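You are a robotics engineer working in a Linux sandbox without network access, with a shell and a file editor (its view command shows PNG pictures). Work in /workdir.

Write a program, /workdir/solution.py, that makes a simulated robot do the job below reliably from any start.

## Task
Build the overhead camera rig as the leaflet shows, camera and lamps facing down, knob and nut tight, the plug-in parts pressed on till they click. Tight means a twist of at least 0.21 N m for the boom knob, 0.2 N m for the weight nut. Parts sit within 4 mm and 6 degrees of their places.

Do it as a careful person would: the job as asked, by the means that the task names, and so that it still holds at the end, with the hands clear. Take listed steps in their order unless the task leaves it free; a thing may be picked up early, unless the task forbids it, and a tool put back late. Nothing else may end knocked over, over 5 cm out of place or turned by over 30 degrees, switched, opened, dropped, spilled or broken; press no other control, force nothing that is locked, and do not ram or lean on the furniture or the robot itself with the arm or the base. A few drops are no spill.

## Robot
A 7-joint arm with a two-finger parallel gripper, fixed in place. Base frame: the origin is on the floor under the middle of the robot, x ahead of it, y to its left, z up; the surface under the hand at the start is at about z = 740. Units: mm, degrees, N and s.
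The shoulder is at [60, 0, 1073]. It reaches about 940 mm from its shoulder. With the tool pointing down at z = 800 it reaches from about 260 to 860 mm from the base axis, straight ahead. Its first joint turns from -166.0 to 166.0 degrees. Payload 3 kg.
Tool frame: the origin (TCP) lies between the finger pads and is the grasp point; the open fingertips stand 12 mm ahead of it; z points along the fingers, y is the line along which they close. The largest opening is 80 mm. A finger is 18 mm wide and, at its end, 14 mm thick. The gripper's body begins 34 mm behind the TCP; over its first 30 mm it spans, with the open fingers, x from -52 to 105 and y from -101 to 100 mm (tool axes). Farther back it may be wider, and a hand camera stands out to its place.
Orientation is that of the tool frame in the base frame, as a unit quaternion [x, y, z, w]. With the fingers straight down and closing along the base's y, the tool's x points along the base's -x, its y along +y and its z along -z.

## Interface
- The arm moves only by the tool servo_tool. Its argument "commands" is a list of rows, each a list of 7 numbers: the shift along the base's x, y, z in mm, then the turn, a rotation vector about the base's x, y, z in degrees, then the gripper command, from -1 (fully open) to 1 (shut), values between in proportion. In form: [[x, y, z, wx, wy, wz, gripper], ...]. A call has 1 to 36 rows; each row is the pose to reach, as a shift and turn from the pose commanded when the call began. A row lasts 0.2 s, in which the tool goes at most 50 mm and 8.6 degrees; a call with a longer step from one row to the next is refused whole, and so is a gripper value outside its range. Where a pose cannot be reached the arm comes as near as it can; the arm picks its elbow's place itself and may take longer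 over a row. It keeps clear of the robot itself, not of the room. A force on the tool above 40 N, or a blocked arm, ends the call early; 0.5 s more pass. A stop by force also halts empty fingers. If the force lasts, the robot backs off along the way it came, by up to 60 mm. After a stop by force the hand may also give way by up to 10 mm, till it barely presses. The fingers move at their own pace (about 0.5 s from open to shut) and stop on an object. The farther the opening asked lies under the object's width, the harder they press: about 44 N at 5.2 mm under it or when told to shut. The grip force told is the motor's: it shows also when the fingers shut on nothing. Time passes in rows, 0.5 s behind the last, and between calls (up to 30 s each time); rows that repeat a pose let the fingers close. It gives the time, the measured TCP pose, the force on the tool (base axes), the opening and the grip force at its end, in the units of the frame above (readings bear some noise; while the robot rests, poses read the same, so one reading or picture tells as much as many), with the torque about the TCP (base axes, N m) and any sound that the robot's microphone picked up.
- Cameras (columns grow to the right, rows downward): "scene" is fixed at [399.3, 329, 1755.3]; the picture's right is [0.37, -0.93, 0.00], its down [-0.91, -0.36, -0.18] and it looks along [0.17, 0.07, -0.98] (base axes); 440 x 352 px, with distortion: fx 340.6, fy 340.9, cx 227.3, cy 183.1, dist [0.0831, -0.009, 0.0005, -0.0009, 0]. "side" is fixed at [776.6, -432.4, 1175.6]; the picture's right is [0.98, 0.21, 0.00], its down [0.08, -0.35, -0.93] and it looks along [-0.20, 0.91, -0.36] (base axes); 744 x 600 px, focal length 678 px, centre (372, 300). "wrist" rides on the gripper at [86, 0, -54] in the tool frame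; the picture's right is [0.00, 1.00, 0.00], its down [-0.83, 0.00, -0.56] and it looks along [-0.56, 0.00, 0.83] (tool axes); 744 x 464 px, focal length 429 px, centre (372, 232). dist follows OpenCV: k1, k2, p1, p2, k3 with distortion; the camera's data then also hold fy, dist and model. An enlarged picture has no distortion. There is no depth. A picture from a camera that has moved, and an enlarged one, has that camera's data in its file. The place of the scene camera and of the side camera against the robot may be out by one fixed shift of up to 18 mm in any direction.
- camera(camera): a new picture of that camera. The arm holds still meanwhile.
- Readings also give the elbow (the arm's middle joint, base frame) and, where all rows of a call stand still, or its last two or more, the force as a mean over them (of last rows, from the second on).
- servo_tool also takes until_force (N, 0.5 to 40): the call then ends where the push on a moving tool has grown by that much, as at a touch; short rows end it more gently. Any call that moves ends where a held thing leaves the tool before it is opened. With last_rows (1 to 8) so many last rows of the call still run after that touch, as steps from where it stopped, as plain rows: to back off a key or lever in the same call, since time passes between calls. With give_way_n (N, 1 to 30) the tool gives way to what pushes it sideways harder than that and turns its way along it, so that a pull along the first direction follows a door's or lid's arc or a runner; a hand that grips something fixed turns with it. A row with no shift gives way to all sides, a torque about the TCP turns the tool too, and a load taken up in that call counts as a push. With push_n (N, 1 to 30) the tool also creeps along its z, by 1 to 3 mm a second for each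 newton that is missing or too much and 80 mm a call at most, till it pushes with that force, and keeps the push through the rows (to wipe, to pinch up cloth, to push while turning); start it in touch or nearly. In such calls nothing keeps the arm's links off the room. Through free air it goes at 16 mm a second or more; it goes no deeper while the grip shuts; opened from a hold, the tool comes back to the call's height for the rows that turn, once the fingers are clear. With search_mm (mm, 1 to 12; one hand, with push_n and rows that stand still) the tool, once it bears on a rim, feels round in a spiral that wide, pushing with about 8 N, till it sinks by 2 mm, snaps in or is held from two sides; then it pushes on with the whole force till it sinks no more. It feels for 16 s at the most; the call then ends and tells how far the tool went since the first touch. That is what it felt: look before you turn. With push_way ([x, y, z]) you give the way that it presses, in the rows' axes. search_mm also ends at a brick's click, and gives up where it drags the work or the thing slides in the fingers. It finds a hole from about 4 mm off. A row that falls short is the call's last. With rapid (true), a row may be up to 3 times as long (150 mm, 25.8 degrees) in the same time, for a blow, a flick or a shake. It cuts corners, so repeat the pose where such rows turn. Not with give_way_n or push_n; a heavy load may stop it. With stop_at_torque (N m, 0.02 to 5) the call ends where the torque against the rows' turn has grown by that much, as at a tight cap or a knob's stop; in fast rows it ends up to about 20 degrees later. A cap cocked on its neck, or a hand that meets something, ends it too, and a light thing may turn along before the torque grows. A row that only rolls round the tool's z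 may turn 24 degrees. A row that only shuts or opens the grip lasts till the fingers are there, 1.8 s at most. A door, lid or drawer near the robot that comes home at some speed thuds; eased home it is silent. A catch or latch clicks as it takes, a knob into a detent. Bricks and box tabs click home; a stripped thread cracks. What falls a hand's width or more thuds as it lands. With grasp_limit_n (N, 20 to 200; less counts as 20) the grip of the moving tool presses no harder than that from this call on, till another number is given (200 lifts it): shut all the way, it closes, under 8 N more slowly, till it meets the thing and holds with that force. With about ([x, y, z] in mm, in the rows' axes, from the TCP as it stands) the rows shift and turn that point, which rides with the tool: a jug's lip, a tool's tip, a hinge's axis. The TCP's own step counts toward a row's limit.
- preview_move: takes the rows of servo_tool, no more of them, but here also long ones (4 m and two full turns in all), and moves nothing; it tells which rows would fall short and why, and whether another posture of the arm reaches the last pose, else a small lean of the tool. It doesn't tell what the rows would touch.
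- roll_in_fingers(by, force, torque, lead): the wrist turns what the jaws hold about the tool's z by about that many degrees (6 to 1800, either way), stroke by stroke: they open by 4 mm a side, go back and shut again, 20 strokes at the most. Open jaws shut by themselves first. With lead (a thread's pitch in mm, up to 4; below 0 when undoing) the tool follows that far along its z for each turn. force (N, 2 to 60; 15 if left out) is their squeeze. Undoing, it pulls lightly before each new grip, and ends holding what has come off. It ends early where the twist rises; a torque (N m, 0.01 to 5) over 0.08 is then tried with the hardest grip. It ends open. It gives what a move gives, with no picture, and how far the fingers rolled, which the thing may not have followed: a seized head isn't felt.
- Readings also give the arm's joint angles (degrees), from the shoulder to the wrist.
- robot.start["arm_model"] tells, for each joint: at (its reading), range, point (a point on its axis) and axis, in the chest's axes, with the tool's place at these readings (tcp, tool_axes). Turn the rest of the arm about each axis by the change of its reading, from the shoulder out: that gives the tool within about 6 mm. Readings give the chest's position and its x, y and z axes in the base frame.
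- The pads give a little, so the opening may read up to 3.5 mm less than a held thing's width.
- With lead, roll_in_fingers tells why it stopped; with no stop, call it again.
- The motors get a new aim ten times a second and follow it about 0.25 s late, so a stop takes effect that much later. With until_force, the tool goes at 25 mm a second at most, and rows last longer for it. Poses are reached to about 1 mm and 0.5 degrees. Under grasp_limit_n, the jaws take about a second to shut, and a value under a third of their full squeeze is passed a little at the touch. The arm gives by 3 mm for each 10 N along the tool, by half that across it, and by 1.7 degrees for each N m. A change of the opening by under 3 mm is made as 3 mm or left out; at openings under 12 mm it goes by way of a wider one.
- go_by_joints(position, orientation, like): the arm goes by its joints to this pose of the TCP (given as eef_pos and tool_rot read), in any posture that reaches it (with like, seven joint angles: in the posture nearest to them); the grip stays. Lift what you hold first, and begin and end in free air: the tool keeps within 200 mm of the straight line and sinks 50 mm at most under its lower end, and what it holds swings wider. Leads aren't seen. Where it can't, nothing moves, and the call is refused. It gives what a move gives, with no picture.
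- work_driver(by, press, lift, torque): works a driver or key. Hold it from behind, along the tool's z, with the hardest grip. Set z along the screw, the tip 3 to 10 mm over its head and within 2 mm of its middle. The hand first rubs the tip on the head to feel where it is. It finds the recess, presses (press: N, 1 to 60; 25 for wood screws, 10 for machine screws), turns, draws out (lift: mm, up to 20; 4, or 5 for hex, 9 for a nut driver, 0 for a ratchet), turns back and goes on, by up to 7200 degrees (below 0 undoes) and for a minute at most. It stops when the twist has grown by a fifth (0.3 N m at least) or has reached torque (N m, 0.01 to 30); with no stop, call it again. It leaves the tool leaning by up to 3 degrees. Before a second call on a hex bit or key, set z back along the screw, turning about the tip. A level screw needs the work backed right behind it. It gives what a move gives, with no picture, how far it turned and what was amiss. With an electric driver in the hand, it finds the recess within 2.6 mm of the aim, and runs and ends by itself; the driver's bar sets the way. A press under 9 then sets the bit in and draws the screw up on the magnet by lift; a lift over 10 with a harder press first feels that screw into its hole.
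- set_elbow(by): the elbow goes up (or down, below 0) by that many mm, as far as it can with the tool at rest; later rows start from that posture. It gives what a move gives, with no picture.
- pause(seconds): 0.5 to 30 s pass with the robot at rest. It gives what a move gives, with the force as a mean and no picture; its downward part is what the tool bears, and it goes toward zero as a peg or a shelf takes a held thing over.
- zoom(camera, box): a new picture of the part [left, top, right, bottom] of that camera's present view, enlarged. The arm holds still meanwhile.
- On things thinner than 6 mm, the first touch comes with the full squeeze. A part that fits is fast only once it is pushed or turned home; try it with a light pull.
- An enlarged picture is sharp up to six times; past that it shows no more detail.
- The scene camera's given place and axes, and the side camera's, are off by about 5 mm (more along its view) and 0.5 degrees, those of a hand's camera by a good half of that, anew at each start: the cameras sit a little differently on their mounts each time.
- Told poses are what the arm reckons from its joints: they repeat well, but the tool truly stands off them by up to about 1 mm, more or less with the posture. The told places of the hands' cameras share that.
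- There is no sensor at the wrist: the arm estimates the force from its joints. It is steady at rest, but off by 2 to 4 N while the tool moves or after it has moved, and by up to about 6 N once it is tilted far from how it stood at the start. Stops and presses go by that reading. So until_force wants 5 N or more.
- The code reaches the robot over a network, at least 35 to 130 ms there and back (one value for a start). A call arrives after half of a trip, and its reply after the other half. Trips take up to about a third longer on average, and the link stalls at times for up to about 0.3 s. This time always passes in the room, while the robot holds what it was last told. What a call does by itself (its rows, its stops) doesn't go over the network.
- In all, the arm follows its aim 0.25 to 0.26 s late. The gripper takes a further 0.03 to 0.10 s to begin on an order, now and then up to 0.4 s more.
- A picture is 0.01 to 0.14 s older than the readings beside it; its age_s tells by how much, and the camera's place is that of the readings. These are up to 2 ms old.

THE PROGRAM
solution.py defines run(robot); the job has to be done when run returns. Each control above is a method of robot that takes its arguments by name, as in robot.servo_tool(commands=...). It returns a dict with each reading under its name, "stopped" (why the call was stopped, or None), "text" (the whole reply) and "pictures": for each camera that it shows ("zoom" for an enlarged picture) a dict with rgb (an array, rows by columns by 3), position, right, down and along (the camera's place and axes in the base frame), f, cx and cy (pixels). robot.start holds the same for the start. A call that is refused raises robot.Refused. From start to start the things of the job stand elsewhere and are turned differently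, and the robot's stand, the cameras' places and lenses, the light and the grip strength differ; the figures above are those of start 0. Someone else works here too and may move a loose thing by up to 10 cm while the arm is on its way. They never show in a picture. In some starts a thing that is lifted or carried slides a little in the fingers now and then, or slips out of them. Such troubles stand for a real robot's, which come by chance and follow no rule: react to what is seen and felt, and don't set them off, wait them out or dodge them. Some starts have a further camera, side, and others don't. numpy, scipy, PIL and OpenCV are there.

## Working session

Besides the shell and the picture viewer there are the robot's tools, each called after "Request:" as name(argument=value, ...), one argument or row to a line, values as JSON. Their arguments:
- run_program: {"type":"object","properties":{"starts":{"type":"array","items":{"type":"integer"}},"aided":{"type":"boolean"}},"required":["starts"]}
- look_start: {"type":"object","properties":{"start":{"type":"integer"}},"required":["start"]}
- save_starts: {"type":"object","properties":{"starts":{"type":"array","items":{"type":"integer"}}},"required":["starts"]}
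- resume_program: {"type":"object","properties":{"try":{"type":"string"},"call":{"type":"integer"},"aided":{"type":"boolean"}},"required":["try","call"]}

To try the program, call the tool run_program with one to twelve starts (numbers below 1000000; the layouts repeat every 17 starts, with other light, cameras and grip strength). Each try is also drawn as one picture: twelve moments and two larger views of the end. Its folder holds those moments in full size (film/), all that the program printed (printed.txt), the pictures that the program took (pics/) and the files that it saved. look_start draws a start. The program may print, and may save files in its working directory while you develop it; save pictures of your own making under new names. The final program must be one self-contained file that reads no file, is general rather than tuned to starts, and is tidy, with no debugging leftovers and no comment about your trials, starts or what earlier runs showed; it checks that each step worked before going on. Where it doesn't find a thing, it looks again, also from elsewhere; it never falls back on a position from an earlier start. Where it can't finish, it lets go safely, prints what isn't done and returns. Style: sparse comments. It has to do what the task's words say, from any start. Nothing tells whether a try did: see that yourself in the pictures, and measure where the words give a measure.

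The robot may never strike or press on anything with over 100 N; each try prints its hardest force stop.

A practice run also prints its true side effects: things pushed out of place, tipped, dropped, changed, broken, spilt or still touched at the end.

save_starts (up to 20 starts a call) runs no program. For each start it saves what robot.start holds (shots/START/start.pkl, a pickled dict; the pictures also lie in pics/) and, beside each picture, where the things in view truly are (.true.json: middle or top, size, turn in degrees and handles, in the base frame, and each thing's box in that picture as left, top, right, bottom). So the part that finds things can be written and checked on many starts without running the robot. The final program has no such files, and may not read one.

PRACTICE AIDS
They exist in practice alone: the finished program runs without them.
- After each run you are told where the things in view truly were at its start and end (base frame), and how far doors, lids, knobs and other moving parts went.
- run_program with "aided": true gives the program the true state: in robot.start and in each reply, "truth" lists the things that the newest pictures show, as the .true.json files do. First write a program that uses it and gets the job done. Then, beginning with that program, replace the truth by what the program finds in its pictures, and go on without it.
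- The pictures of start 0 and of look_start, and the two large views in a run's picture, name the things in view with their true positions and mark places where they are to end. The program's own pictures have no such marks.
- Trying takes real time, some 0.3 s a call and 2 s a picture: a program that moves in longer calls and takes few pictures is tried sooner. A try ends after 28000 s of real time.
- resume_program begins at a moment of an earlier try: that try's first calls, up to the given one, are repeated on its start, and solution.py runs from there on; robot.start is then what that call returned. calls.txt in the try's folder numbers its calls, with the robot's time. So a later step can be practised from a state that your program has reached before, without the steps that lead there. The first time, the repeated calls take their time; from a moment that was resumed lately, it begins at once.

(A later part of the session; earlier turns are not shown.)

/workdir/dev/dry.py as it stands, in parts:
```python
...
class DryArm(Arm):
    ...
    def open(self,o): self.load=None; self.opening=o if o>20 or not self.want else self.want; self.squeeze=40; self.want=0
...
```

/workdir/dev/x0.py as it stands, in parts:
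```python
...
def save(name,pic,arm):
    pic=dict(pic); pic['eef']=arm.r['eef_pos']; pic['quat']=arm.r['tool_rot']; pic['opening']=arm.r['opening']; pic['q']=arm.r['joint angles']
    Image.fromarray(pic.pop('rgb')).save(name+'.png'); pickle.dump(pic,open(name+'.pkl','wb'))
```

View /workdir/runs/041_start211/film.png

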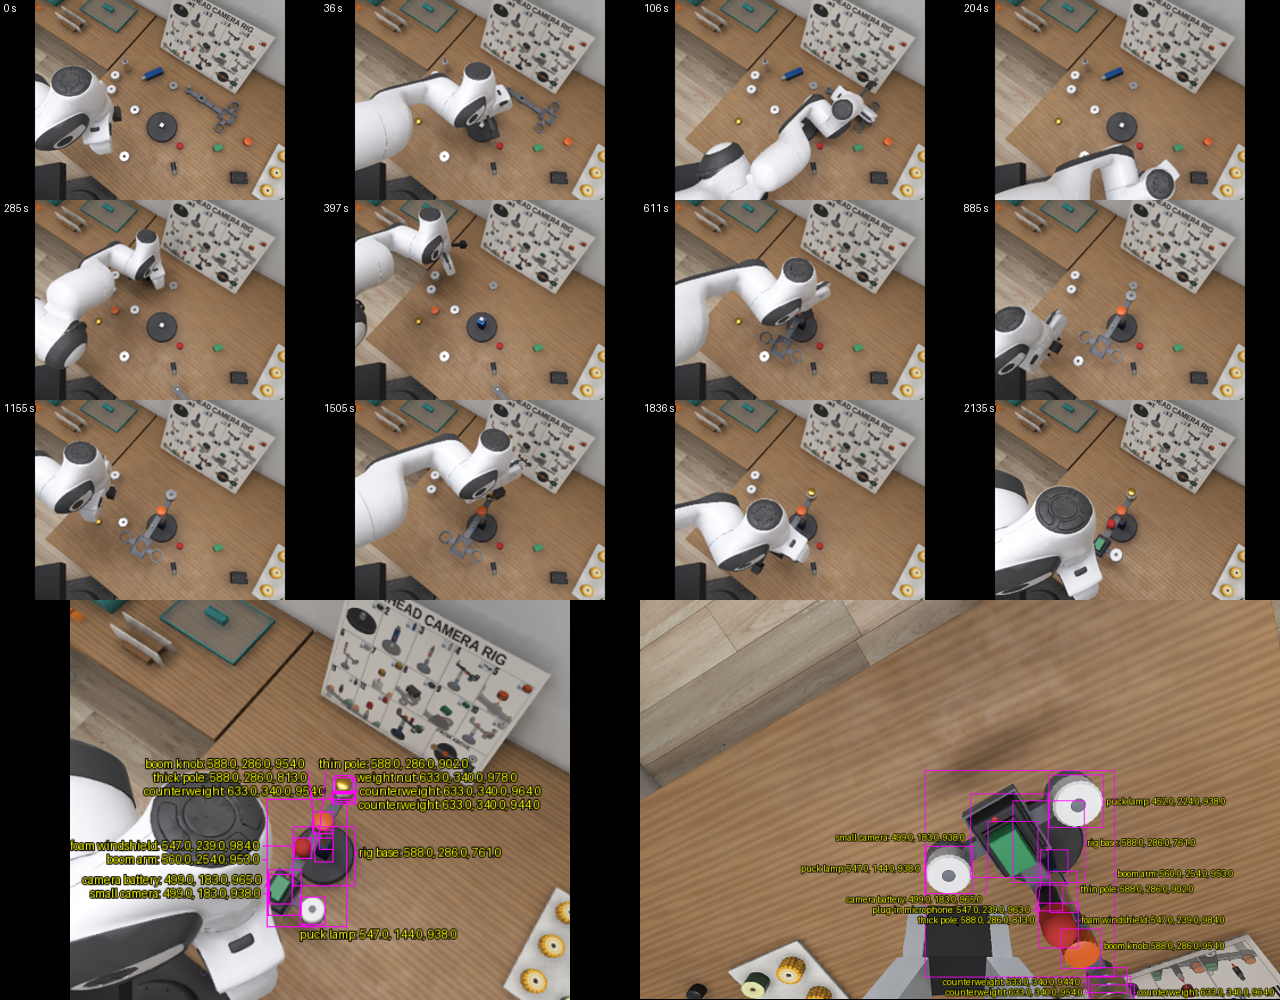

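```bash
cd /workdir && cat > /tmp/ev.py <<'EOF'
import json,glob,sys,numpy as np,cv2
from PIL import Image
M=np.c_[[0,1,0],[-.83,0,-.56],[-.56,0,.83]]
rows=[]
for d in sorted(glob.glob('/workdir/runs/041_*')):
    ev=[]
    for f in sorted(glob.glob(d+'/pics/*_wrist.json'),key=lambda f:int(f.split('/')[-1].split('_')[0])):
        j=json.load(open(f)); R=np.c_[j['right'],j['down'],j['along']]@M.T
        ev.append((int(f.split('/')[-1].split('_')[0]),np.array(j['position'])-R@[86,0,-54],R[:,2],f))
    grips=[]
    for a,b,c in zip(ev,ev[1:],ev[2:]):
        d1,d2=np.linalg.norm(a[1]-b[1]),np.linalg.norm(b[1]-c[1])
        if 24<d1<36 and 24<d2<36 and np.linalg.norm(a[1]-c[1])>54 and c[1][2]<a[1][2]-25: grips.append(c)
    print(d[-3:],len(grips),' '.join(f"{g[0]}:({g[1][0]:.0f},{g[1][1]:.0f},{g[1][2]:.0f})" for g in grips))
    ims=[]
    for g in grips:
        im=cv2.resize(np.array(Image.open(g[3][:-4]+'png').convert('RGB'))[150:400,247:497],(80,80),interpolation=cv2.INTER_AREA); ims.append(im)
    lab=np.zeros((80,50,3),np.uint8); cv2.putText(lab,d[-3:],(2,45),0,0.6,(255,255,0),2)
    rows.append(np.hstack([lab]+ims+[np.zeros((80,80,3),np.uint8)]*(20-len(ims))))
Image.fromarray(np.vstack(rows)).save('/tmp/m.png')
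EOF
python3 /tmp/ev.py; sed -n 655,700p runs/041_start211/calls.txt | tr '\n' ';'
```

```text
204 16 51:(766,384,761) 88:(683,458,764) 125:(550,559,758) 175:(516,488,824) 221:(690,25,756) 262:(803,169,760) 324:(702,200,755) 402:(597,532,756) 444:(402,604,755) 486:(399,327,761) 546:(262,423,777) 589:(493,227,762) 641:(410,463,770) 684:(442,530,773) 733:(471,287,758) 783:(613,190,756)
205 16 57:(645,521,777) 100:(658,72,755) 133:(360,341,758) 187:(499,565,824) 237:(771,375,762) 305:(740,229,760) 366:(447,473,754) 416:(374,451,756) 462:(431,587,755) 507:(686,184,761) 570:(502,247,783) 608:(534,334,761) 657:(381,543,770) 704:(580,646,772) 749:(606,242,757) 800:(797,133,759)
206 15 63:(534,-55,758) 126:(863,108,824) 175:(758,-209,758) 220:(676,111,761) 287:(701,-1,755) 330:(782,30,755) 370:(623,-335,754) 414:(544,59,761) 477:(411,-383,783) 520:(800,-75,763) 581:(605,-10,770) 629:(537,165,770) 671:(562,-274,758) 697:(399,-471,758) 739:(514,-407,756)
207 14 61:(745,-161,757) 112:(803,-1,824) 160:(771,-363,757) 207:(513,-483,760) 267:(603,-94,754) 312:(735,-72,754) 355:(571,19,754) 397:(590,-37,761) 456:(519,-99,776) 508:(585,-388,761) 565:(691,48,769) 615:(623,99,769) 662:(451,-289,758) 709:(605,-532,756)
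208 18 55:(493,-142,759) 90:(833,-424,764) 126:(426,116,758) 172:(619,131,824) 209:(644,45,758) 263:(765,-218,756) 306:(412,-403,761) 374:(610,8,754) 424:(460,-69,758) 472:(453,23,754) 518:(777,-48,757) 582:(670,-475,783) 625:(588,-247,764) 716:(422,-408,760) 763:(535,63,769) 817:(698,127,770) 857:(554,-389,758) 902:(356,-518,756)
209 14 61:(531,220,758) 125:(704,116,824) 180:(754,-220,756) 228:(542,-235,760) 290:(618,18,754) 335:(553,97,754) 379:(365,43,757) 422:(639,107,756) 487:(582,-72,783) 531:(516,-374,760) 584:(833,139,773) 632:(713,179,770) 680:(461,-81,758) 726:(661,-493,761)
210 16 55:(416,-128,758) 105:(745,102,823) 149:(774,-284,756) 192:(634,-463,760) 253:(762,12,755) 299:(686,67,754) 344:(463,142,754) 389:(539,-119,756) 423:(407,-380,761) 487:(656,-13,783) 555:(510,-285,758) 610:(412,-329,763) 708:(582,42,770) 754:(470,-17,769) 797:(535,-389,758) 844:(650,-555,757)
211 20 91:(755,367,757) 119:(925,168,762) 154:(580,541,755) 184:(713,39,758) 239:(474,588,825) 284:(639,-26,756) 327:(399,395,761) 385:(483,385,754) 439:(417,192,757) 486:(671,474,758) 561:(300,277,755) 603:(389,326,754) 643:(428,337,755) 689:(324,359,761) 771:(844,37,782) 815:(799,162,761) 863:(398,489,770) 911:(417,560,769) 961:(608,109,757) 1007:(647,195,759)
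212 19 56:(504,-648,755) 163:(409,-662,764) 197:(330,-768,757) 229:(41,-488,815) 275:(595,-470,824) 318:(-134,-609,756) 361:(150,-715,760) 427:(415,-491,754) 472:(251,-418,755) 514:(382,-367,754) 553:(631,-574,756) 581:(402,-407,761) 643:(91,-652,783) 686:(92,-781,760) 738:(525,-556,769) 781:(533,-425,772) 831:(218,-691,757) 860:(24,-587,758) 907:(-8,-754,756)
213 19 53:(811,82,825) 87:(860,-19,777) 126:(747,117,758) 174:(541,-53,824) 227:(846,-188,757) 259:(845,-162,762) 287:(582,-54,756) 330:(627,-442,761) 389:(673,-107,754) 437:(654,14,754) 483:(542,93,754) 533:(871,147,757) 558:(662,6,761) 622:(627,-203,784) 666:(559,-320,765) 726:(521,-187,770) 768:(657,144,769) 817:(739,-505,758) 862:(685,-305,756)
214 18 56:(696,-566,758) 93:(829,-366,759) 128:(773,-441,759) 160:(703,-59,758) 214:(832,-19,824) 260:(653,-397,756) 306:(388,-496,761) 376:(617,-48,754) 418:(634,35,755) 462:(369,-374,755) 535:(631,-5,754) 578:(540,-6,762) 644:(531,-101,783) 688:(517,-165,761) 738:(791,-138,772) 793:(777,64,770) 842:(428,-252,758) 897:(566,-524,757)
215 15 60:(618,59,758) 113:(760,137,824) 164:(758,-259,756) 211:(609,-366,760) 273:(467,-147,755) 363:(628,-32,755) 408:(476,-318,754) 457:(675,156,761) 517:(697,-33,781) 563:(688,-535,763) 609:(406,-58,773) 657:(789,31,769) 699:(617,-465,755) 728:(442,-429,758) 773:(567,-482,756)
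655 1301.7 s servo_tool;656 1302.8 s servo_tool;657 1304.0 s servo_tool;658 1305.2 s servo_tool;659 1305.2 s camera;660 1307.0 s servo_tool;661 1308.4 s servo_tool;662 1309.5 s servo_tool;663 1310.7 s servo_tool;664 1373.0 s roll_in_fingers;665 1374.1 s servo_tool;666 1375.3 s servo_tool;667 1376.4 s servo_tool;668 1435.4 s roll_in_fingers;669 1436.5 s servo_tool;670 1437.7 s servo_tool;671 1438.8 s servo_tool;672 1505.2 s roll_in_fingers;673 1506.3 s servo_tool;674 1507.7 s servo_tool;675 1508.9 s servo_tool;676 1580.7 s roll_in_fingers;677 1581.8 s servo_tool;678 1583.0 s servo_tool;679 1584.2 s servo_tool;680 1652.7 s roll_in_fingers;681 1653.9 s servo_tool;682 1656.2 s servo_tool;683 1656.3 s camera;684 1657.8 s servo_tool;685 1657.8 s camera;686 1659.2 s servo_tool;687 1659.3 s camera;688 1661.2 s servo_tool;689 1662.4 s servo_tool;690 1664.8 s servo_tool;691 1665.9 s servo_tool;692 1667.0 s servo_tool;693 1730.3 s roll_in_fingers;694 1731.4 s servo_tool;695 1733.8 s servo_tool;696 1733.8 s camera;697 1735.3 s servo_tool;698 1735.3 s camera;699 1736.7 s servo_tool;700 1736.8 s camera;
```

View /tmp/m.png

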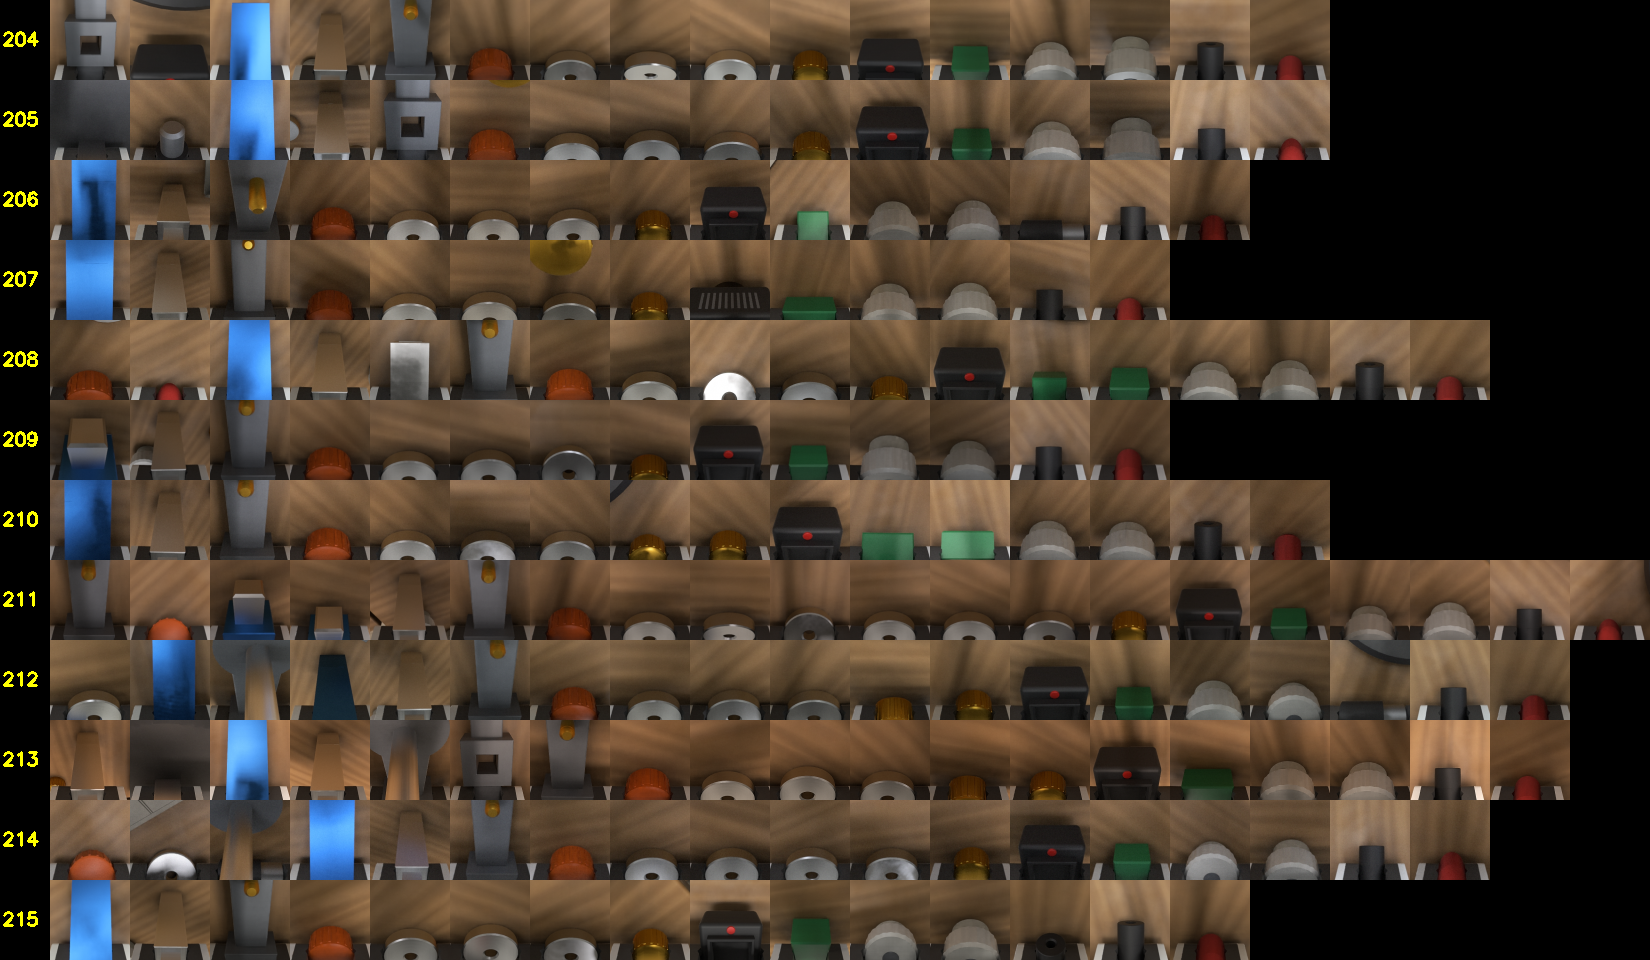

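```bash
cd /workdir && cat > /tmp/ev2.py <<'EOF'
import json,glob,sys,numpy as np,cv2
from PIL import Image
M=np.c_[[0,1,0],[-.83,0,-.56],[-.56,0,.83]]
Q={208:[172,625],210:[555],211:[154,486,561,603],212:[163],213:[227,259],214:[418,462],215:[273]}
rows=[]
for s,ns in Q.items():
    d=f'/workdir/runs/041_start{s}'; ev=[]
    for f in sorted(glob.glob(d+'/pics/*_wrist.json'),key=lambda f:int(f.split('/')[-1].split('_')[0])):
        j=json.load(open(f)); R=np.c_[j['right'],j['down'],j['along']]@M.T
        ev.append((int(f.split('/')[-1].split('_')[0]),np.array(j['position'])-R@[86,0,-54],f))
    for n in ns:
        i=[e[0] for e in ev].index(n); seq=ev[i:i+8]
        print(s,' '.join(f"{g[0]}:({g[1][0]:.0f},{g[1][1]:.0f},{g[1][2]:.0f})" for g in seq))
        ims=[cv2.resize(np.array(Image.open(g[2][:-4]+'png').convert('RGB')),(192,120),interpolation=cv2.INTER_AREA) for g in seq]
        cv2.putText(ims[0],f'{s}:{n}',(2,16),0,0.55,(255,255,0),2); rows.append(np.hstack(ims))
Image.fromarray(np.vstack(rows)).save('/tmp/m.png')
EOF
python3 /tmp/ev2.py
```

```text
208 172:(619,131,824) 174:(619,131,844) 179:(581,119,970) 181:(631,54,983) 183:(595,-19,970) 186:(632,66,860) 188:(613,31,861) 191:(636,1,860)
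208 625:(588,-247,764) 627:(588,-247,784) 633:(525,-154,998) 636:(526,-78,998) 639:(492,-127,989) 671:(499,-127,1031) 673:(534,-153,996) 675:(534,-78,997)
210 555:(510,-285,758) 561:(406,-349,796) 576:(426,-262,966) 578:(408,-343,981) 580:(330,-365,968) 582:(408,-341,819) 585:(407,-342,819) 588:(408,-345,819)
211 154:(580,541,755) 159:(719,55,784) 169:(719,55,812) 172:(706,25,817) 178:(710,32,787) 184:(713,39,758) 186:(713,39,778) 191:(584,223,868)
211 486:(671,474,758) 488:(671,475,777) 493:(634,403,1012) 495:(692,322,1012) 497:(633,342,1005) 507:(645,350,1024) 509:(644,411,1032) 511:(704,330,1032)
211 561:(300,277,755) 563:(299,276,774) 569:(355,360,963) 571:(433,340,976) 573:(446,264,964) 579:(394,324,805) 584:(304,239,960) 590:(388,331,805)
211 603:(389,326,754) 605:(389,326,774) 614:(393,367,964) 616:(468,344,976) 619:(480,267,963) 623:(403,345,844) 625:(339,254,959) 628:(427,342,806)
212 163:(409,-662,764) 170:(37,-498,851) 178:(11,-542,850) 185:(340,-757,815) 191:(335,-761,787) 197:(330,-768,757) 205:(-138,-611,787) 214:(-151,-619,814)
213 227:(846,-188,757) 231:(822,-112,966) 234:(795,-248,965) 238:(832,-129,963) 241:(747,-205,963) 243:(781,-316,962) 248:(846,-146,819) 253:(846,-155,790)
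213 259:(845,-162,762) 266:(614,-54,791) 272:(629,-53,819) 275:(583,-54,816) 281:(583,-53,786) 287:(582,-54,756) 289:(582,-55,776) 293:(501,-348,987)
214 418:(634,35,755) 420:(633,35,775) 425:(635,-123,1010) 427:(590,-147,1009) 429:(651,-155,1002) 441:(651,-156,1014) 443:(636,-125,1022) 445:(590,-147,1021)
214 462:(369,-374,755) 464:(369,-374,775) 468:(591,-147,1010) 470:(635,-123,1009) 472:(651,-156,1003) 485:(651,-155,1023) 487:(612,-135,1031) 489:(680,-101,1031)
215 273:(467,-147,755) 275:(468,-147,775) 281:(503,-193,1009) 283:(491,-242,1010) 291:(537,-199,1001) 302:(538,-200,1013) 304:(509,-168,1022) 307:(527,-248,1022)
```

View /tmp/m.png

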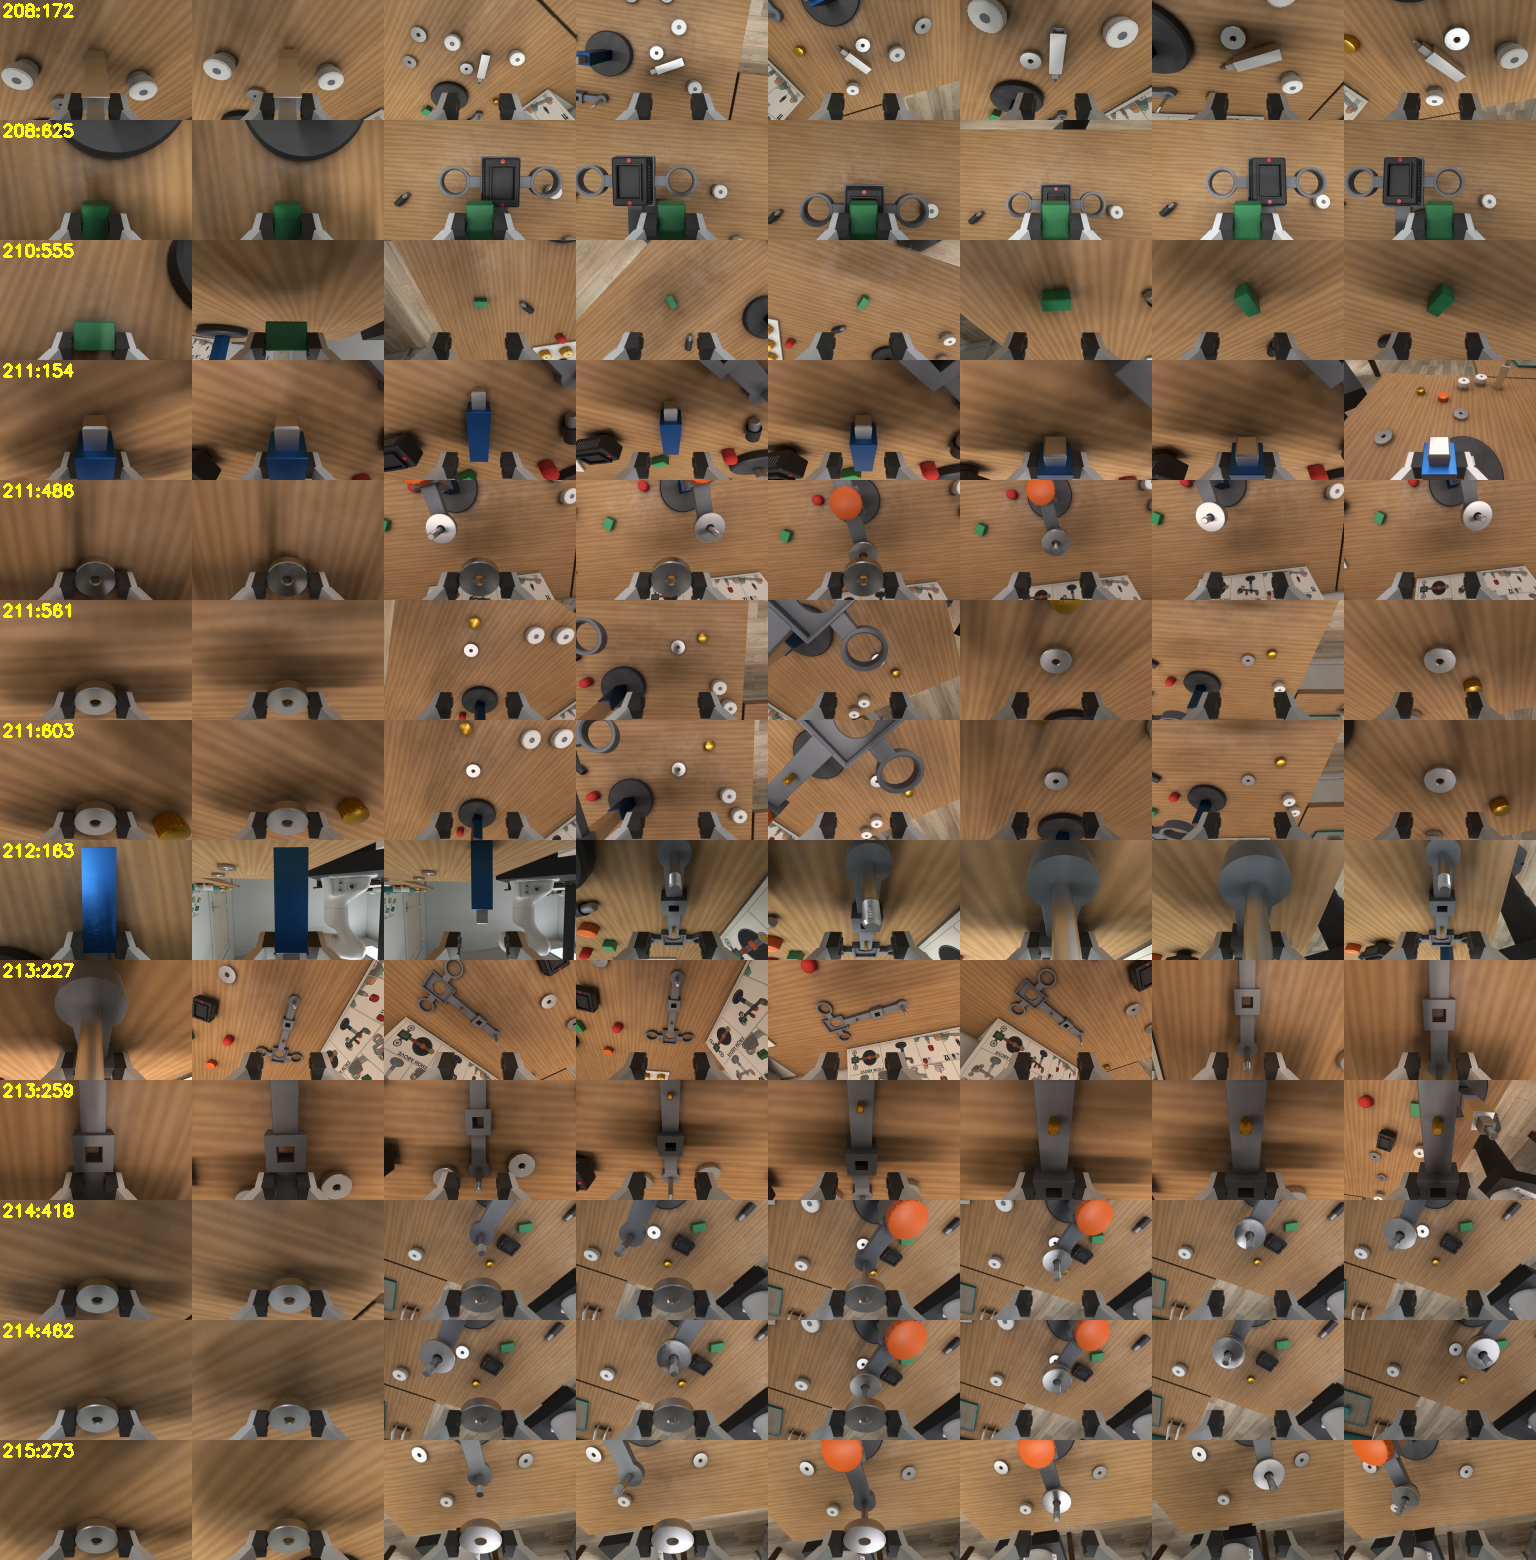

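```bash
cd /workdir && cat > /tmp/ev3.py <<'EOF'
import json,glob,sys,numpy as np,cv2
from PIL import Image
M=np.c_[[0,1,0],[-.83,0,-.56],[-.56,0,.83]]
Q=[(210,512),(211,436),(214,372),(215,308),(204,358),(205,270),(212,75),(212,105),(211,688),(211,715)]
rows=[]
for s,n in Q:
    d=f'/workdir/runs/041_start{s}'; ev=[]
    for f in sorted(glob.glob(d+'/pics/*_wrist.json'),key=lambda f:int(f.split('/')[-1].split('_')[0])):
        j=json.load(open(f)); R=np.c_[j['right'],j['down'],j['along']]@M.T
        ev.append((int(f.split('/')[-1].split('_')[0]),np.array(j['position'])-R@[86,0,-54],f))
    seq=[e for e in ev if e[0]>=n][:8]
    print(s,' '.join(f"{g[0]}:({g[1][0]:.0f},{g[1][1]:.0f},{g[1][2]:.0f})" for g in seq))
    ims=[cv2.resize(np.array(Image.open(g[2][:-4]+'png').convert('RGB')),(192,120),interpolation=cv2.INTER_AREA) for g in seq]
    cv2.putText(ims[0],f'{s}:{n}',(2,16),0,0.55,(255,255,0),2); rows.append(np.hstack(ims))
Image.fromarray(np.vstack(rows)).save('/tmp/m.png')
EOF
python3 /tmp/ev3.py; grep -h " roll " runs/039_start182/log.txt runs/040_start150/log.txt | cut -c1-150; for s in 204 205 206 207 208 209 210 212 213 214 215; do echo -n "$s: "; grep -B1 roll_in runs/041_start$s/calls.txt | grep -v '^--' | awk '{if($4=="roll_in_fingers") printf "%.0f ", $2-p; p=$2}'; echo; done
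```

```text
210 513:(806,-200,1026) 515:(806,-126,1025) 523:(454,-257,820) 527:(458,-143,1029) 529:(454,-260,981) 532:(382,-296,967) 535:(506,-271,815) 539:(440,-234,909)
211 439:(417,192,757) 441:(417,192,777) 456:(261,216,1024) 458:(360,160,976) 460:(353,48,1024) 464:(335,220,898) 469:(400,57,959) 476:(659,485,815)
214 376:(617,-48,754) 378:(617,-48,775) 386:(602,-19,963) 388:(629,-92,977) 392:(575,-155,963) 396:(619,-63,843) 400:(553,-78,897) 403:(554,-193,958)
215 316:(555,-42,814) 321:(555,-42,784) 332:(573,-37,815) 335:(522,35,964) 337:(558,-37,978) 339:(509,-102,964) 341:(615,-5,844) 344:(627,-31,806)
204 361:(590,611,786) 372:(584,607,814) 376:(519,634,963) 379:(620,545,963) 383:(572,542,843) 386:(511,447,959) 391:(582,532,814) 396:(588,532,786)
205 273:(758,189,815) 276:(705,234,970) 280:(738,94,970) 284:(742,230,812) 288:(620,189,967) 292:(739,229,812) 294:(741,229,820) 299:(740,229,790)
212 90:(487,-607,965) 94:(365,-671,966) 98:(464,-661,856) 100:(430,-655,856) 103:(412,-684,856) 120:(480,-566,966) 123:(358,-634,965) 127:(454,-623,855)
212 120:(480,-566,966) 123:(358,-634,965) 127:(454,-623,855) 130:(420,-619,857) 132:(403,-647,856) 138:(383,-678,816) 143:(395,-670,789) 151:(383,-677,816)
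211 689:(324,359,761) 691:(323,359,781) 696:(574,325,1017) 698:(605,363,1017) 700:(632,341,1009) 710:(632,342,998) 737:(632,341,1046) 739:(646,309,1055)
211 737:(632,341,1046) 739:(646,309,1055) 741:(600,289,1053) 750:(633,341,1045) 752:(658,375,1053) 754:(682,303,1053) 760:(845,37,842) 765:(844,38,813)
502|57 roll None [ 0.1 -0.2 19.4]  1030.0
566|57 roll None [ 0.4  0.1 17.5]  890.0
603|57 roll the twist at the wrist rose to the torque asked for [-0.1  0.5 16.7]  235.0
939|98 roll None [ 0.3 -0.5 19.8]  1040.0
1003|98 roll None [-0.1 -0.1 17.7]  890.0
1042|98 roll the twist at the wrist rose to the torque asked for [ 0.3 -0.1 17. ]  256.0
546|43 roll None [-0.6 -0.3 17.1]  1160.0
612|43 roll None [-0.4  0.2 13.1]  900.0
640|43 roll the twist at the wrist rose to the torque asked for [-0.   0.3 15.3]  87.0
989|84 roll None [-1.3  0.5 17.2]  1150.0
1053|84 roll None [-0.3  0.9 14.3]  900.0
1090|84 roll the twist at the wrist rose to the torque asked for [-1.5  0.8 14.5]  160.0
204: 66 61 33 63 60 43 
205: 66 63 24 61 60 37 
206: 65 62 35 60 60 62 
207: 62 60 36 63 60 32 
208: 66 62 26 63 59 73 
209: 62 62 36 62 61 32 
210: 65 62 36 63 60 61 
212: 66 64 24 60 60 44 
213: 63 63 36 63 60 47 
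214: 68 64 24 62 59 42 
215: 64 63 34 60 59 54 
```

View /tmp/m.png

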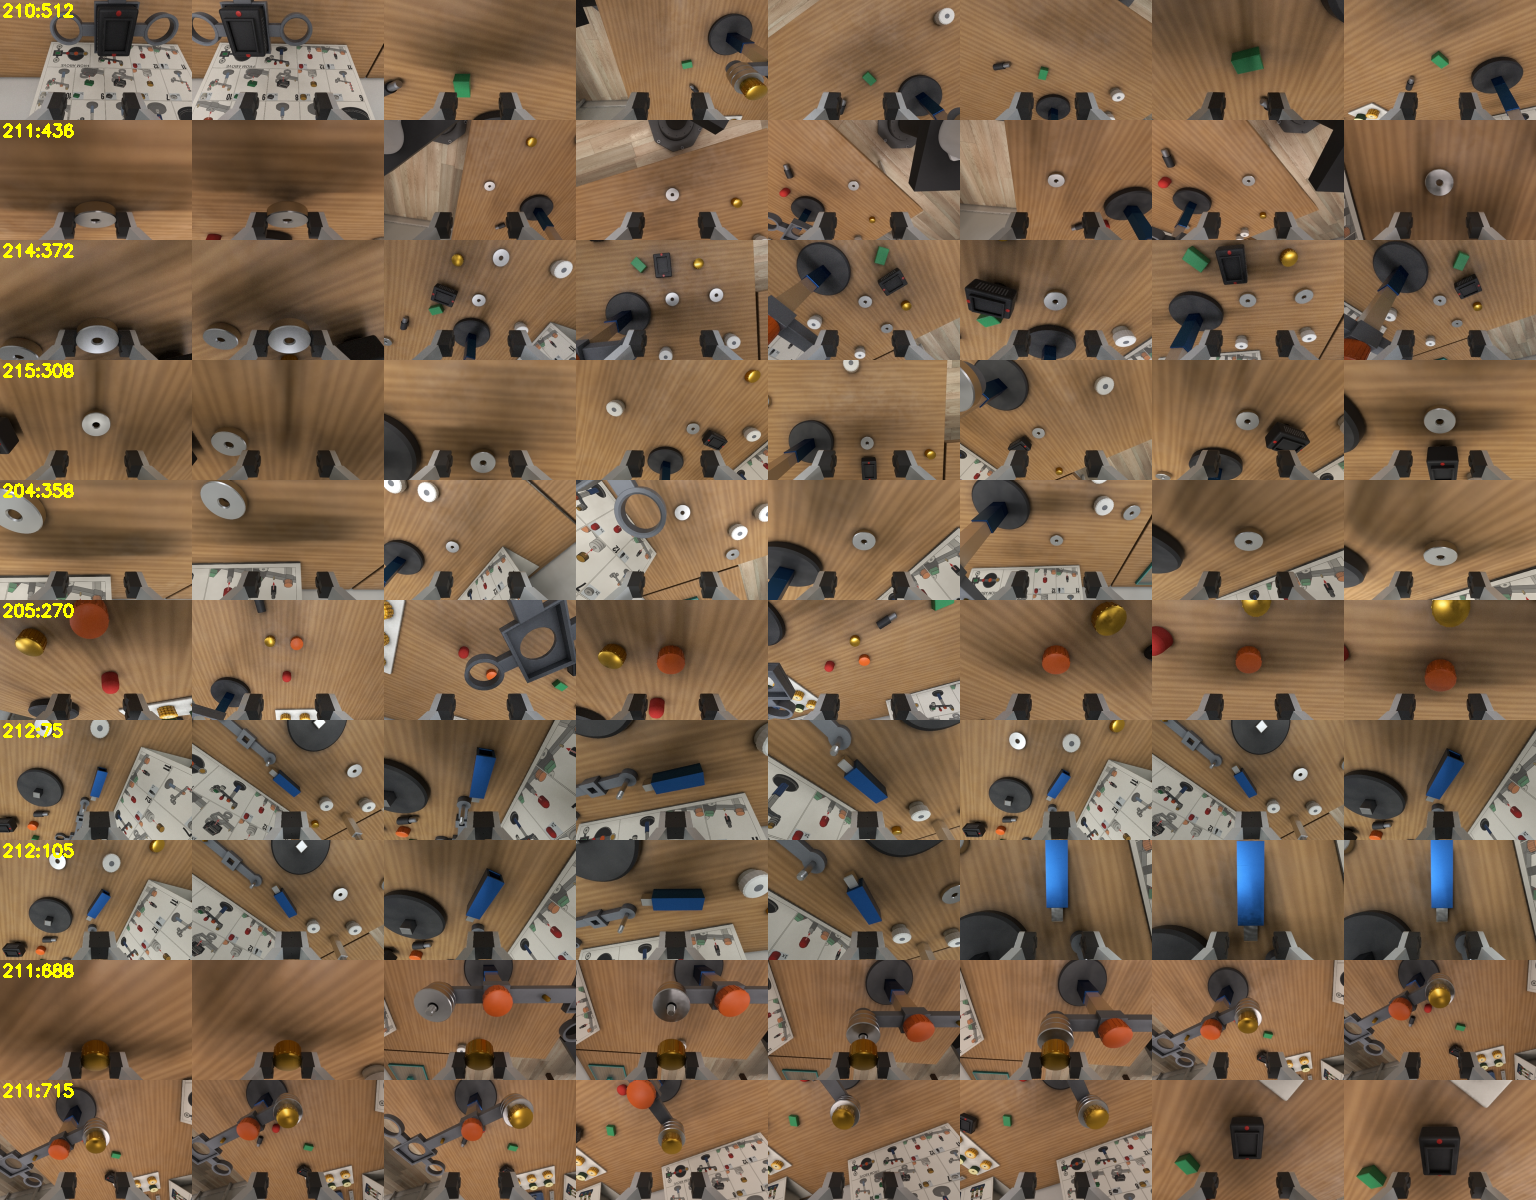

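```bash
cd /workdir && cat > /tmp/ev4.py <<'EOF'
import json,glob,sys,numpy as np,cv2
from PIL import Image
M=np.c_[[0,1,0],[-.83,0,-.56],[-.56,0,.83]]
d='/workdir/runs/041_start210'; ims=[]
for f in sorted(glob.glob(d+'/pics/*_wrist.json'),key=lambda f:int(f.split('/')[-1].split('_')[0])):
    n=int(f.split('/')[-1].split('_')[0])
    if not 520<n<700: continue
    j=json.load(open(f)); R=np.c_[j['right'],j['down'],j['along']]@M.T; p=np.array(j['position'])-R@[86,0,-54]
    im=np.array(Image.open(f[:-4]+'png').convert('RGB')); a=im.astype(int)
    g=((a[...,1]>a[...,0]*1.25)&(a[...,1]>a[...,2]*1.1)&(a[...,1]>35)).astype(np.uint8)
    k,lab,st,c=cv2.connectedComponentsWithStats(g)
    if k<2: print(n,'none'); continue
    i=1+st[1:,4].argmax(); r=int(max(st[i,2],st[i,3])*0.9)+8; x,y=c[i].astype(int)
    big=cv2.copyMakeBorder(im,200,200,200,200,cv2.BORDER_CONSTANT)
    crop=cv2.resize(big[y+200-r:y+200+r,x+200-r:x+200+r],(200,200),interpolation=cv2.INTER_CUBIC)
    crop=(255*(crop/255.)**0.7).astype(np.uint8)
    cv2.putText(crop,f'{n} z{p[2]:.0f} l{np.degrees(np.arccos(-R[2,2])):.0f}',(2,14),0,0.5,(255,255,0),1); ims.append(crop)
while len(ims)%8: ims.append(ims[0]*0)
Image.fromarray(np.vstack([np.hstack(ims[i:i+8]) for i in range(0,len(ims),8)])).save('/tmp/m.png'); print(len(ims))
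EOF
python3 /tmp/ev4.py; cat dev/j_eyes.py | sed -n 95,324p
```

```text
697 none
32
        for k, rest in enumerate(rests if wanted else ()):
            rest = shifted(rest, bench.height * Z)
            seen = sight(kind, [rest], views, others, bench.centre, len(wanted) + (6 if tumbled else 2))
            if tumbled and self.base.T is not None:
                around = [item for item in others if item[0] is not BASE.shape]
                raised = sight(kind, [shifted(rest, 20 * Z)], views, around, bench.centre, 3, "black")
                seen += [(m, T) for m, T in raised if gap(T @ pose(kind.shape.middle), self.base.T)[0] < 75]
            found += [(mark - 0.03 * (k > 0) - self.doubt(apply(T, kind.shape.middle)), T) for mark, T in seen]
        log("identify", kind.name, sorted((round(m, 2) for m, T in found), reverse=True)[:5])  # DEV
        for mark, T in sorted(found, key=lambda f: -f[0]):
            inner = kind.shape.middle + 0.35 * (kind.shape.cloud - kind.shape.middle)
            taken = any(shape.depth(apply(inv(U) @ T, inner)).max() > 0 for shape, U in self.things())
            if wanted and mark > (0.32 if tumbled else 0.38) and not taken:
                part = wanted.pop(0)
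                part.T, part.missing = T, False

    def doubt(self, spot):
        """What speaks against a sighting: the table was never bare there, or a close look found nothing."""
        refuted = any(np.linalg.norm(spot - mirage) < 20 for mirage in self.mirages)
        return 0.2 * refuted + 0.15 * (self.charted and not self.bench.bare[self.bench.cell(spot)])

    def survey(self):
        """Find the leaflet and the parts, and learn how the camera sits on the hand."""
        arm, bench, views, leaflet = self.arm, self.bench, [], None
        arm.line(shifted(arm.tool, max(bench.height + 410 - arm.tool[2, 3], 0) * Z), 40)
        for stations in (NEAR_ROW + FAR_ROW, *FURTHER_ROWS):
            views += self.overlook(stations, bench.centre)
            if not bench.boards and (leaflet := find_leaflet(views[2:], bench.height)):
                bench.add_leaflet(*leaflet)
            self.base.T = self.sight_base(views)
            if leaflet and self.base.T is not None:
                break
        else:
            raise Trouble("the leaflet or the base is not to be seen")
        close = self.circle(apply(self.base.T, 20 * Z), [(-75, -10), (0, -30), (0, 8), (75, -10)])
        self.calibrate(views, close, 2.0)
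        for kind in (BOOM, THICK, CAMERA, KNOB, BATTERY, WINDSHIELD, WEIGHT, LAMP, NUT, MICROPHONE, THIN):
            self.identify(kind, views)
        bench.chart(views, self.things())
        for part in self.parts:
            if part.T is None and not part.missing:
                with contextlib.suppress(Trouble):
                    self.search(part)
        self.charted, rise = True, 0
        with contextlib.suppress(Trouble):
            rise = self.touch_table() - bench.height
        bench.height += rise
        for part in self.parts:
            part.T = None if part.T is None else shifted(part.T, rise * Z)
        self.calibrate(views, close, 0.3)

    def calibrate(self, views, close, doubt):
        for _ in range(3):
            self.base.T = polish(BASE, self.base.T, close or views, [], (3, 1.5, 0.7), range(0, 90, 10))[1]
            self.arm.mount = calibrated(self.arm.mount, self.base.T, views + close, self.bench.height, doubt)
            for view in views + close:
                view.remount(self.arm.mount)

    def touch_table(self):
        """The table's height as the fingertips feel it."""
        arm = self.arm
        for spot in parking_spots(self.bench, self.chain.shoulder, self.things(), CAMERA, self.base.T[:3, 3]):
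            tool = pose(spot + 12 * Z, turn(Z, self.bearing(spot)) @ DOWN)
            q = self.chain.posture(tool)[0]
            if q is not None and self.room().spare_for(shifted(tool, 8 * Z), self.chain.forward(q)[1], 0) > 5:
                self.travel(shifted(tool, 25 * Z))
                arm.line(shifted(tool, 7 * Z), 5)
                arm.line(shifted(tool, -8 * Z), 0.6, until_force=6)
                height, touched = arm.tool[2, 3] - 12, arm.stopped
                log("table", height, arm.force, touched)  # DEV
                arm.line(shifted(tool, 40 * Z))
                if touched and abs(height - self.bench.height) < 5:
                    return height
        return self.bench.height

    def search(self, part):
        """Look round a part's last place, then over the whole table, till it is seen."""
        views = []
        for stations in (None, NEAR_ROW + FAR_ROW, *FURTHER_ROWS):
            if stations:
                views += self.overlook(stations, self.bench.centre)
            elif part.last is not None:
                spot = np.r_[part.last[:2], self.bench.height]
                views += self.circle(spot, [(-60, -5), (0, -25), (60, -5)], (330, 400, 470))
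            if views:
                if self.base.built and self.track(views, 16) < AGREE and stations:
                    self.find_rig(views)
                self.refresh(views)
                self.spot(views)
            if part.T is not None:
                return
        for other in self.parts:
            other.missing = other.T is None

    def spot(self, views):
        """Pick out the lost parts in the views, and check each sighting from close by."""
        for _ in range(3):
            lost = [part for part in self.parts if part.T is None]
            for kind in dict.fromkeys(part.kind for part in lost):
                self.identify(kind, views, tumbled=True)
            if all([self.study(part) for part in lost if part.T is not None]):
                return

    def study(self, part):
        """See from close by how a part lies that may have tumbled; False if it isn't there."""
        shape, near = part.kind.shape, 110 + 1.5 * part.kind.shape.radius
        middle = apply(part.T, shape.middle)
        views = self.circle(middle, [(-65, 5), (0, 5), (65, 5)], near + np.r_[0, 50, 120, 200])
        if len(views) > 1 and part is not self.base:
            T, edge = attitude(part.kind, part.T, views, self.things(part))
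            height = apply(T, shape.corners)[:, 2].min() - self.bench.height
            log("study", part.kind.name, round(edge, 2), T[2, :3], round(height, 1), apply(T, shape.middle))  # DEV
            part.T = shifted(T, -height * Z * (height < 2))
            if edge < 0.33:
                self.mirages.append(middle)
                part.lose(middle)
                return False
        self.bench.claim(*part.item)
        return True

    def sight_base(self, views):
        """The base's pose on the table, or None; with the camera's place in doubt it may seem higher or lower."""
        bench, others = self.bench, [p.item for p in self.parts[1:] if p.T is not None and not p.built]
        rests = [shifted(BASE.rests[0], (bench.height + rise) * Z) for rise in (0, -6, 6)]
        found = sight(BASE, rests, views, others + bench.boards, bench.centre, 3)
        mark, T = max(found, key=lambda f: f[0], default=(0, None))
        log("identify base", sorted((round(float(m), 2) for m, T in found), reverse=True)[:5])  # DEV
        return shifted(T, (bench.height - T[2, 3]) * Z) if mark > 0.3 else None

    def find_rig(self, views):
        """Find the base anew, and with it all that is built on it."""
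        if (T := self.sight_base(views)) is not None:
            self.shift_rig(nearest_alike(BASE, T, self.base.T) @ inv(self.base.T))
            self.bench.claim(*self.base.item)
        self.track(views, 40)

    def confirm_rig(self, views):
        if self.track(views) < AGREE + 0.1 and self.track(views, 16) < AGREE:
            self.find_rig(self.overlook(NEAR_ROW + FAR_ROW, self.bench.centre))
            raise Trouble("the rig is not where it was")

    def shift_rig(self, D):
        for part in self.parts:
            if part.built or part.perched:
                part.T = D @ part.T

    def refresh(self, views, *without):
        """Forget the places of loose parts that should show in the views and don't."""
        for part in self.parts:
            if part.T is not None and not (part.built or part.perched) and part not in without:
                others, kind = self.things(part), part.kind
                shown = [v for v in views if v.sees(apply(part.T, kind.shape.corners), others).mean() > 0.85]
                if shown:
                    edge, T = polish(kind, part.T, shown, others, (2, 1))
                    paint = match(kind, T, uncovered(shown, others))
                    if edge * np.sqrt(paint) < 0.27 and edge < 0.7:
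                        log("gone", kind.name, edge, paint)  # DEV
                        part.lose(part.T[:3, 3])

    def track(self, views, doubt=0):
        """Fit the rig, which may have turned by some degrees, to the views; gives the share of edges that agree."""
        fits = []
        for angle in range(-doubt, doubt + 1, 8) if self.rig() else ():
            start = nudged(np.eye(4), np.r_[0, 0, 0, 0, 0, angle], self.base.T[:3, 3])
            sigmas = (6, 3, 1.5, 0.8) if doubt else (2.5, 1.2, 0.6)
            D, score = fit([(s, start @ T) for s, T in self.rig()], views, (3, 3, 0.5, 0.05, 0.05, 2), (), sigmas)
            fits.append((score - abs(angle) / 1000, D @ start))
        score, D = max(fits, key=lambda f: f[0], default=(0, None))
        log("track", round(score, 2), D is None or np.round(gap(D @ self.base.T, self.base.T), 1))  # DEV
        if score > AGREE:
            self.shift_rig(D)
        return score

    def examine(self, part, views):
        """Fit a part that is not built in to close views."""
        kind, others = part.kind, self.things(part)
        if part.perched:
            D, edge = fit([part.item], views, (2, 2, 2, 3, 3, 4), others, (2, 1, 0.5))
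            T = D @ part.T
        else:
            lying = abs(part.T[2, 2]) < 0.7
            turns = [0] + [-10, 10] * bool(lying or kind.symmetry) + [180] * bool(lying and kind.shape.size[2] > 45)
            edge, T = polish(kind, part.T, views, others, (3, 1.5, 0.7, 0.4), turns)
        paint = match(kind, T, uncovered(views, others))
        log("examine", kind.name, round(edge, 2), round(paint, 2), np.round(gap(T, part.T), 1))  # DEV
        if edge < (0.3 if paint > 0.3 else 0.6):
            part.lose(part.T[:3, 3])
            raise Trouble(f"the {kind.name} is not where it was")
        part.T = nearest_alike(kind, T, part.T)

    def gauge(self, views):
        """Measure how the held part sits in the fingers; False if the pictures leave it in doubt."""
        load = self.arm.load
        views = [view.at(np.eye(4)) for view in views]
        for view in views:
            del view.blinds[1:]
        shape, about = load.kind.shape, (np.zeros(3), 250)
        T = np.diag([1, min((self.arm.opening + 1) / shape.size[1], 1) if load.kind.soft else 1, 1, 1]) @ inv(load.hold)
        D, firm = fit([(shape, T)], views, (0.8, 0.4, 0.3, 0.3, 0.8, 0.6), (), (1, 0.5, 0.3), within=about)
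        down = unit(-self.arm.tool[2, :3] * (1, 0, 1))
        best, axes = (firm + 0.06, D), np.c_[np.cross(Y, down), Y, down]
        for slide, swing in ((0, 0), (4, 0), (8, 0), (14, 0), (2, -9), (2, 9)):
            start = nudged(np.eye(4), np.r_[slide * down, 0, swing, 0], np.zeros(3))
            slack = (0.5, 0.3, 2, 0.5, 1, 1) if load.kind.soft else (3, 0.5, 3, 0.5, 6, 1)
            D, score = fit([(shape, start @ T)], views, slack, (), (2, 1, 0.5, 0.3), axes, about)
            best = max(best, (score, D @ start), key=lambda b: b[0])
        log("gauge", round(firm, 2), round(best[0], 2), best[1][:3, 3], rotvec(best[1]))  # DEV
        if best[0] > AGREE + 0.08:
            load.hold = load.hold @ inv(best[1])
        elif best[0] < AGREE - 0.06 and not load.kind.soft:
            load.astray = True
            raise Trouble(f"the {load.kind.name} has turned in the fingers")
        return best[0] > AGREE + 0.08

    def lookouts(self, view, tool, q, point, target):
        """Two poses near the given one, turned the same, from which a target's edges near a point show well."""
        side, room, options = unit(tool[:3, 1] * (1, 1, 0)), self.room(), []
        for ahead, aside, up in itertools.product((-35, 0, 35), (-50, -25, 0, 25, 50), (8, 35)):
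            T = shifted(tool, ahead * np.cross(side, Z) + aside * side + up * Z)
            there, strain = self.chain.posture(T, q, 5)
            if strain < 12 and room.spare_for(*self.chain.forward(there), self.arm.opening, self.arm.load) > 3:
                moved = view.at(T)
                P = moved.edges(*target.item, self.rig(target))[0]
                shown = np.exp(-np.sum((P - point) ** 2, axis=1) / 35 ** 2).sum()
                options.append((shown / np.linalg.norm(moved.eye - point), unit(moved.eye - point), T))
        if not options:
            return [tool]
        first = max(options, key=lambda o: o[0])
        second = max(options, key=lambda o: o[0] * min(np.linalg.norm(o[1] - first[1]), 0.45))
        return sorted((first[2], second[2]), key=lambda T: gap(T, self.arm.tool)[0])/tmp/ev4.py:17: RuntimeWarning: invalid value encountered in arccos
  cv2.putText(crop,f'{n} z{p[2]:.0f} l{np.degrees(np.arccos(-R[2,2])):.0f}',(2,14),0,0.5,(255,255,0),1); ims.append(crop)
```

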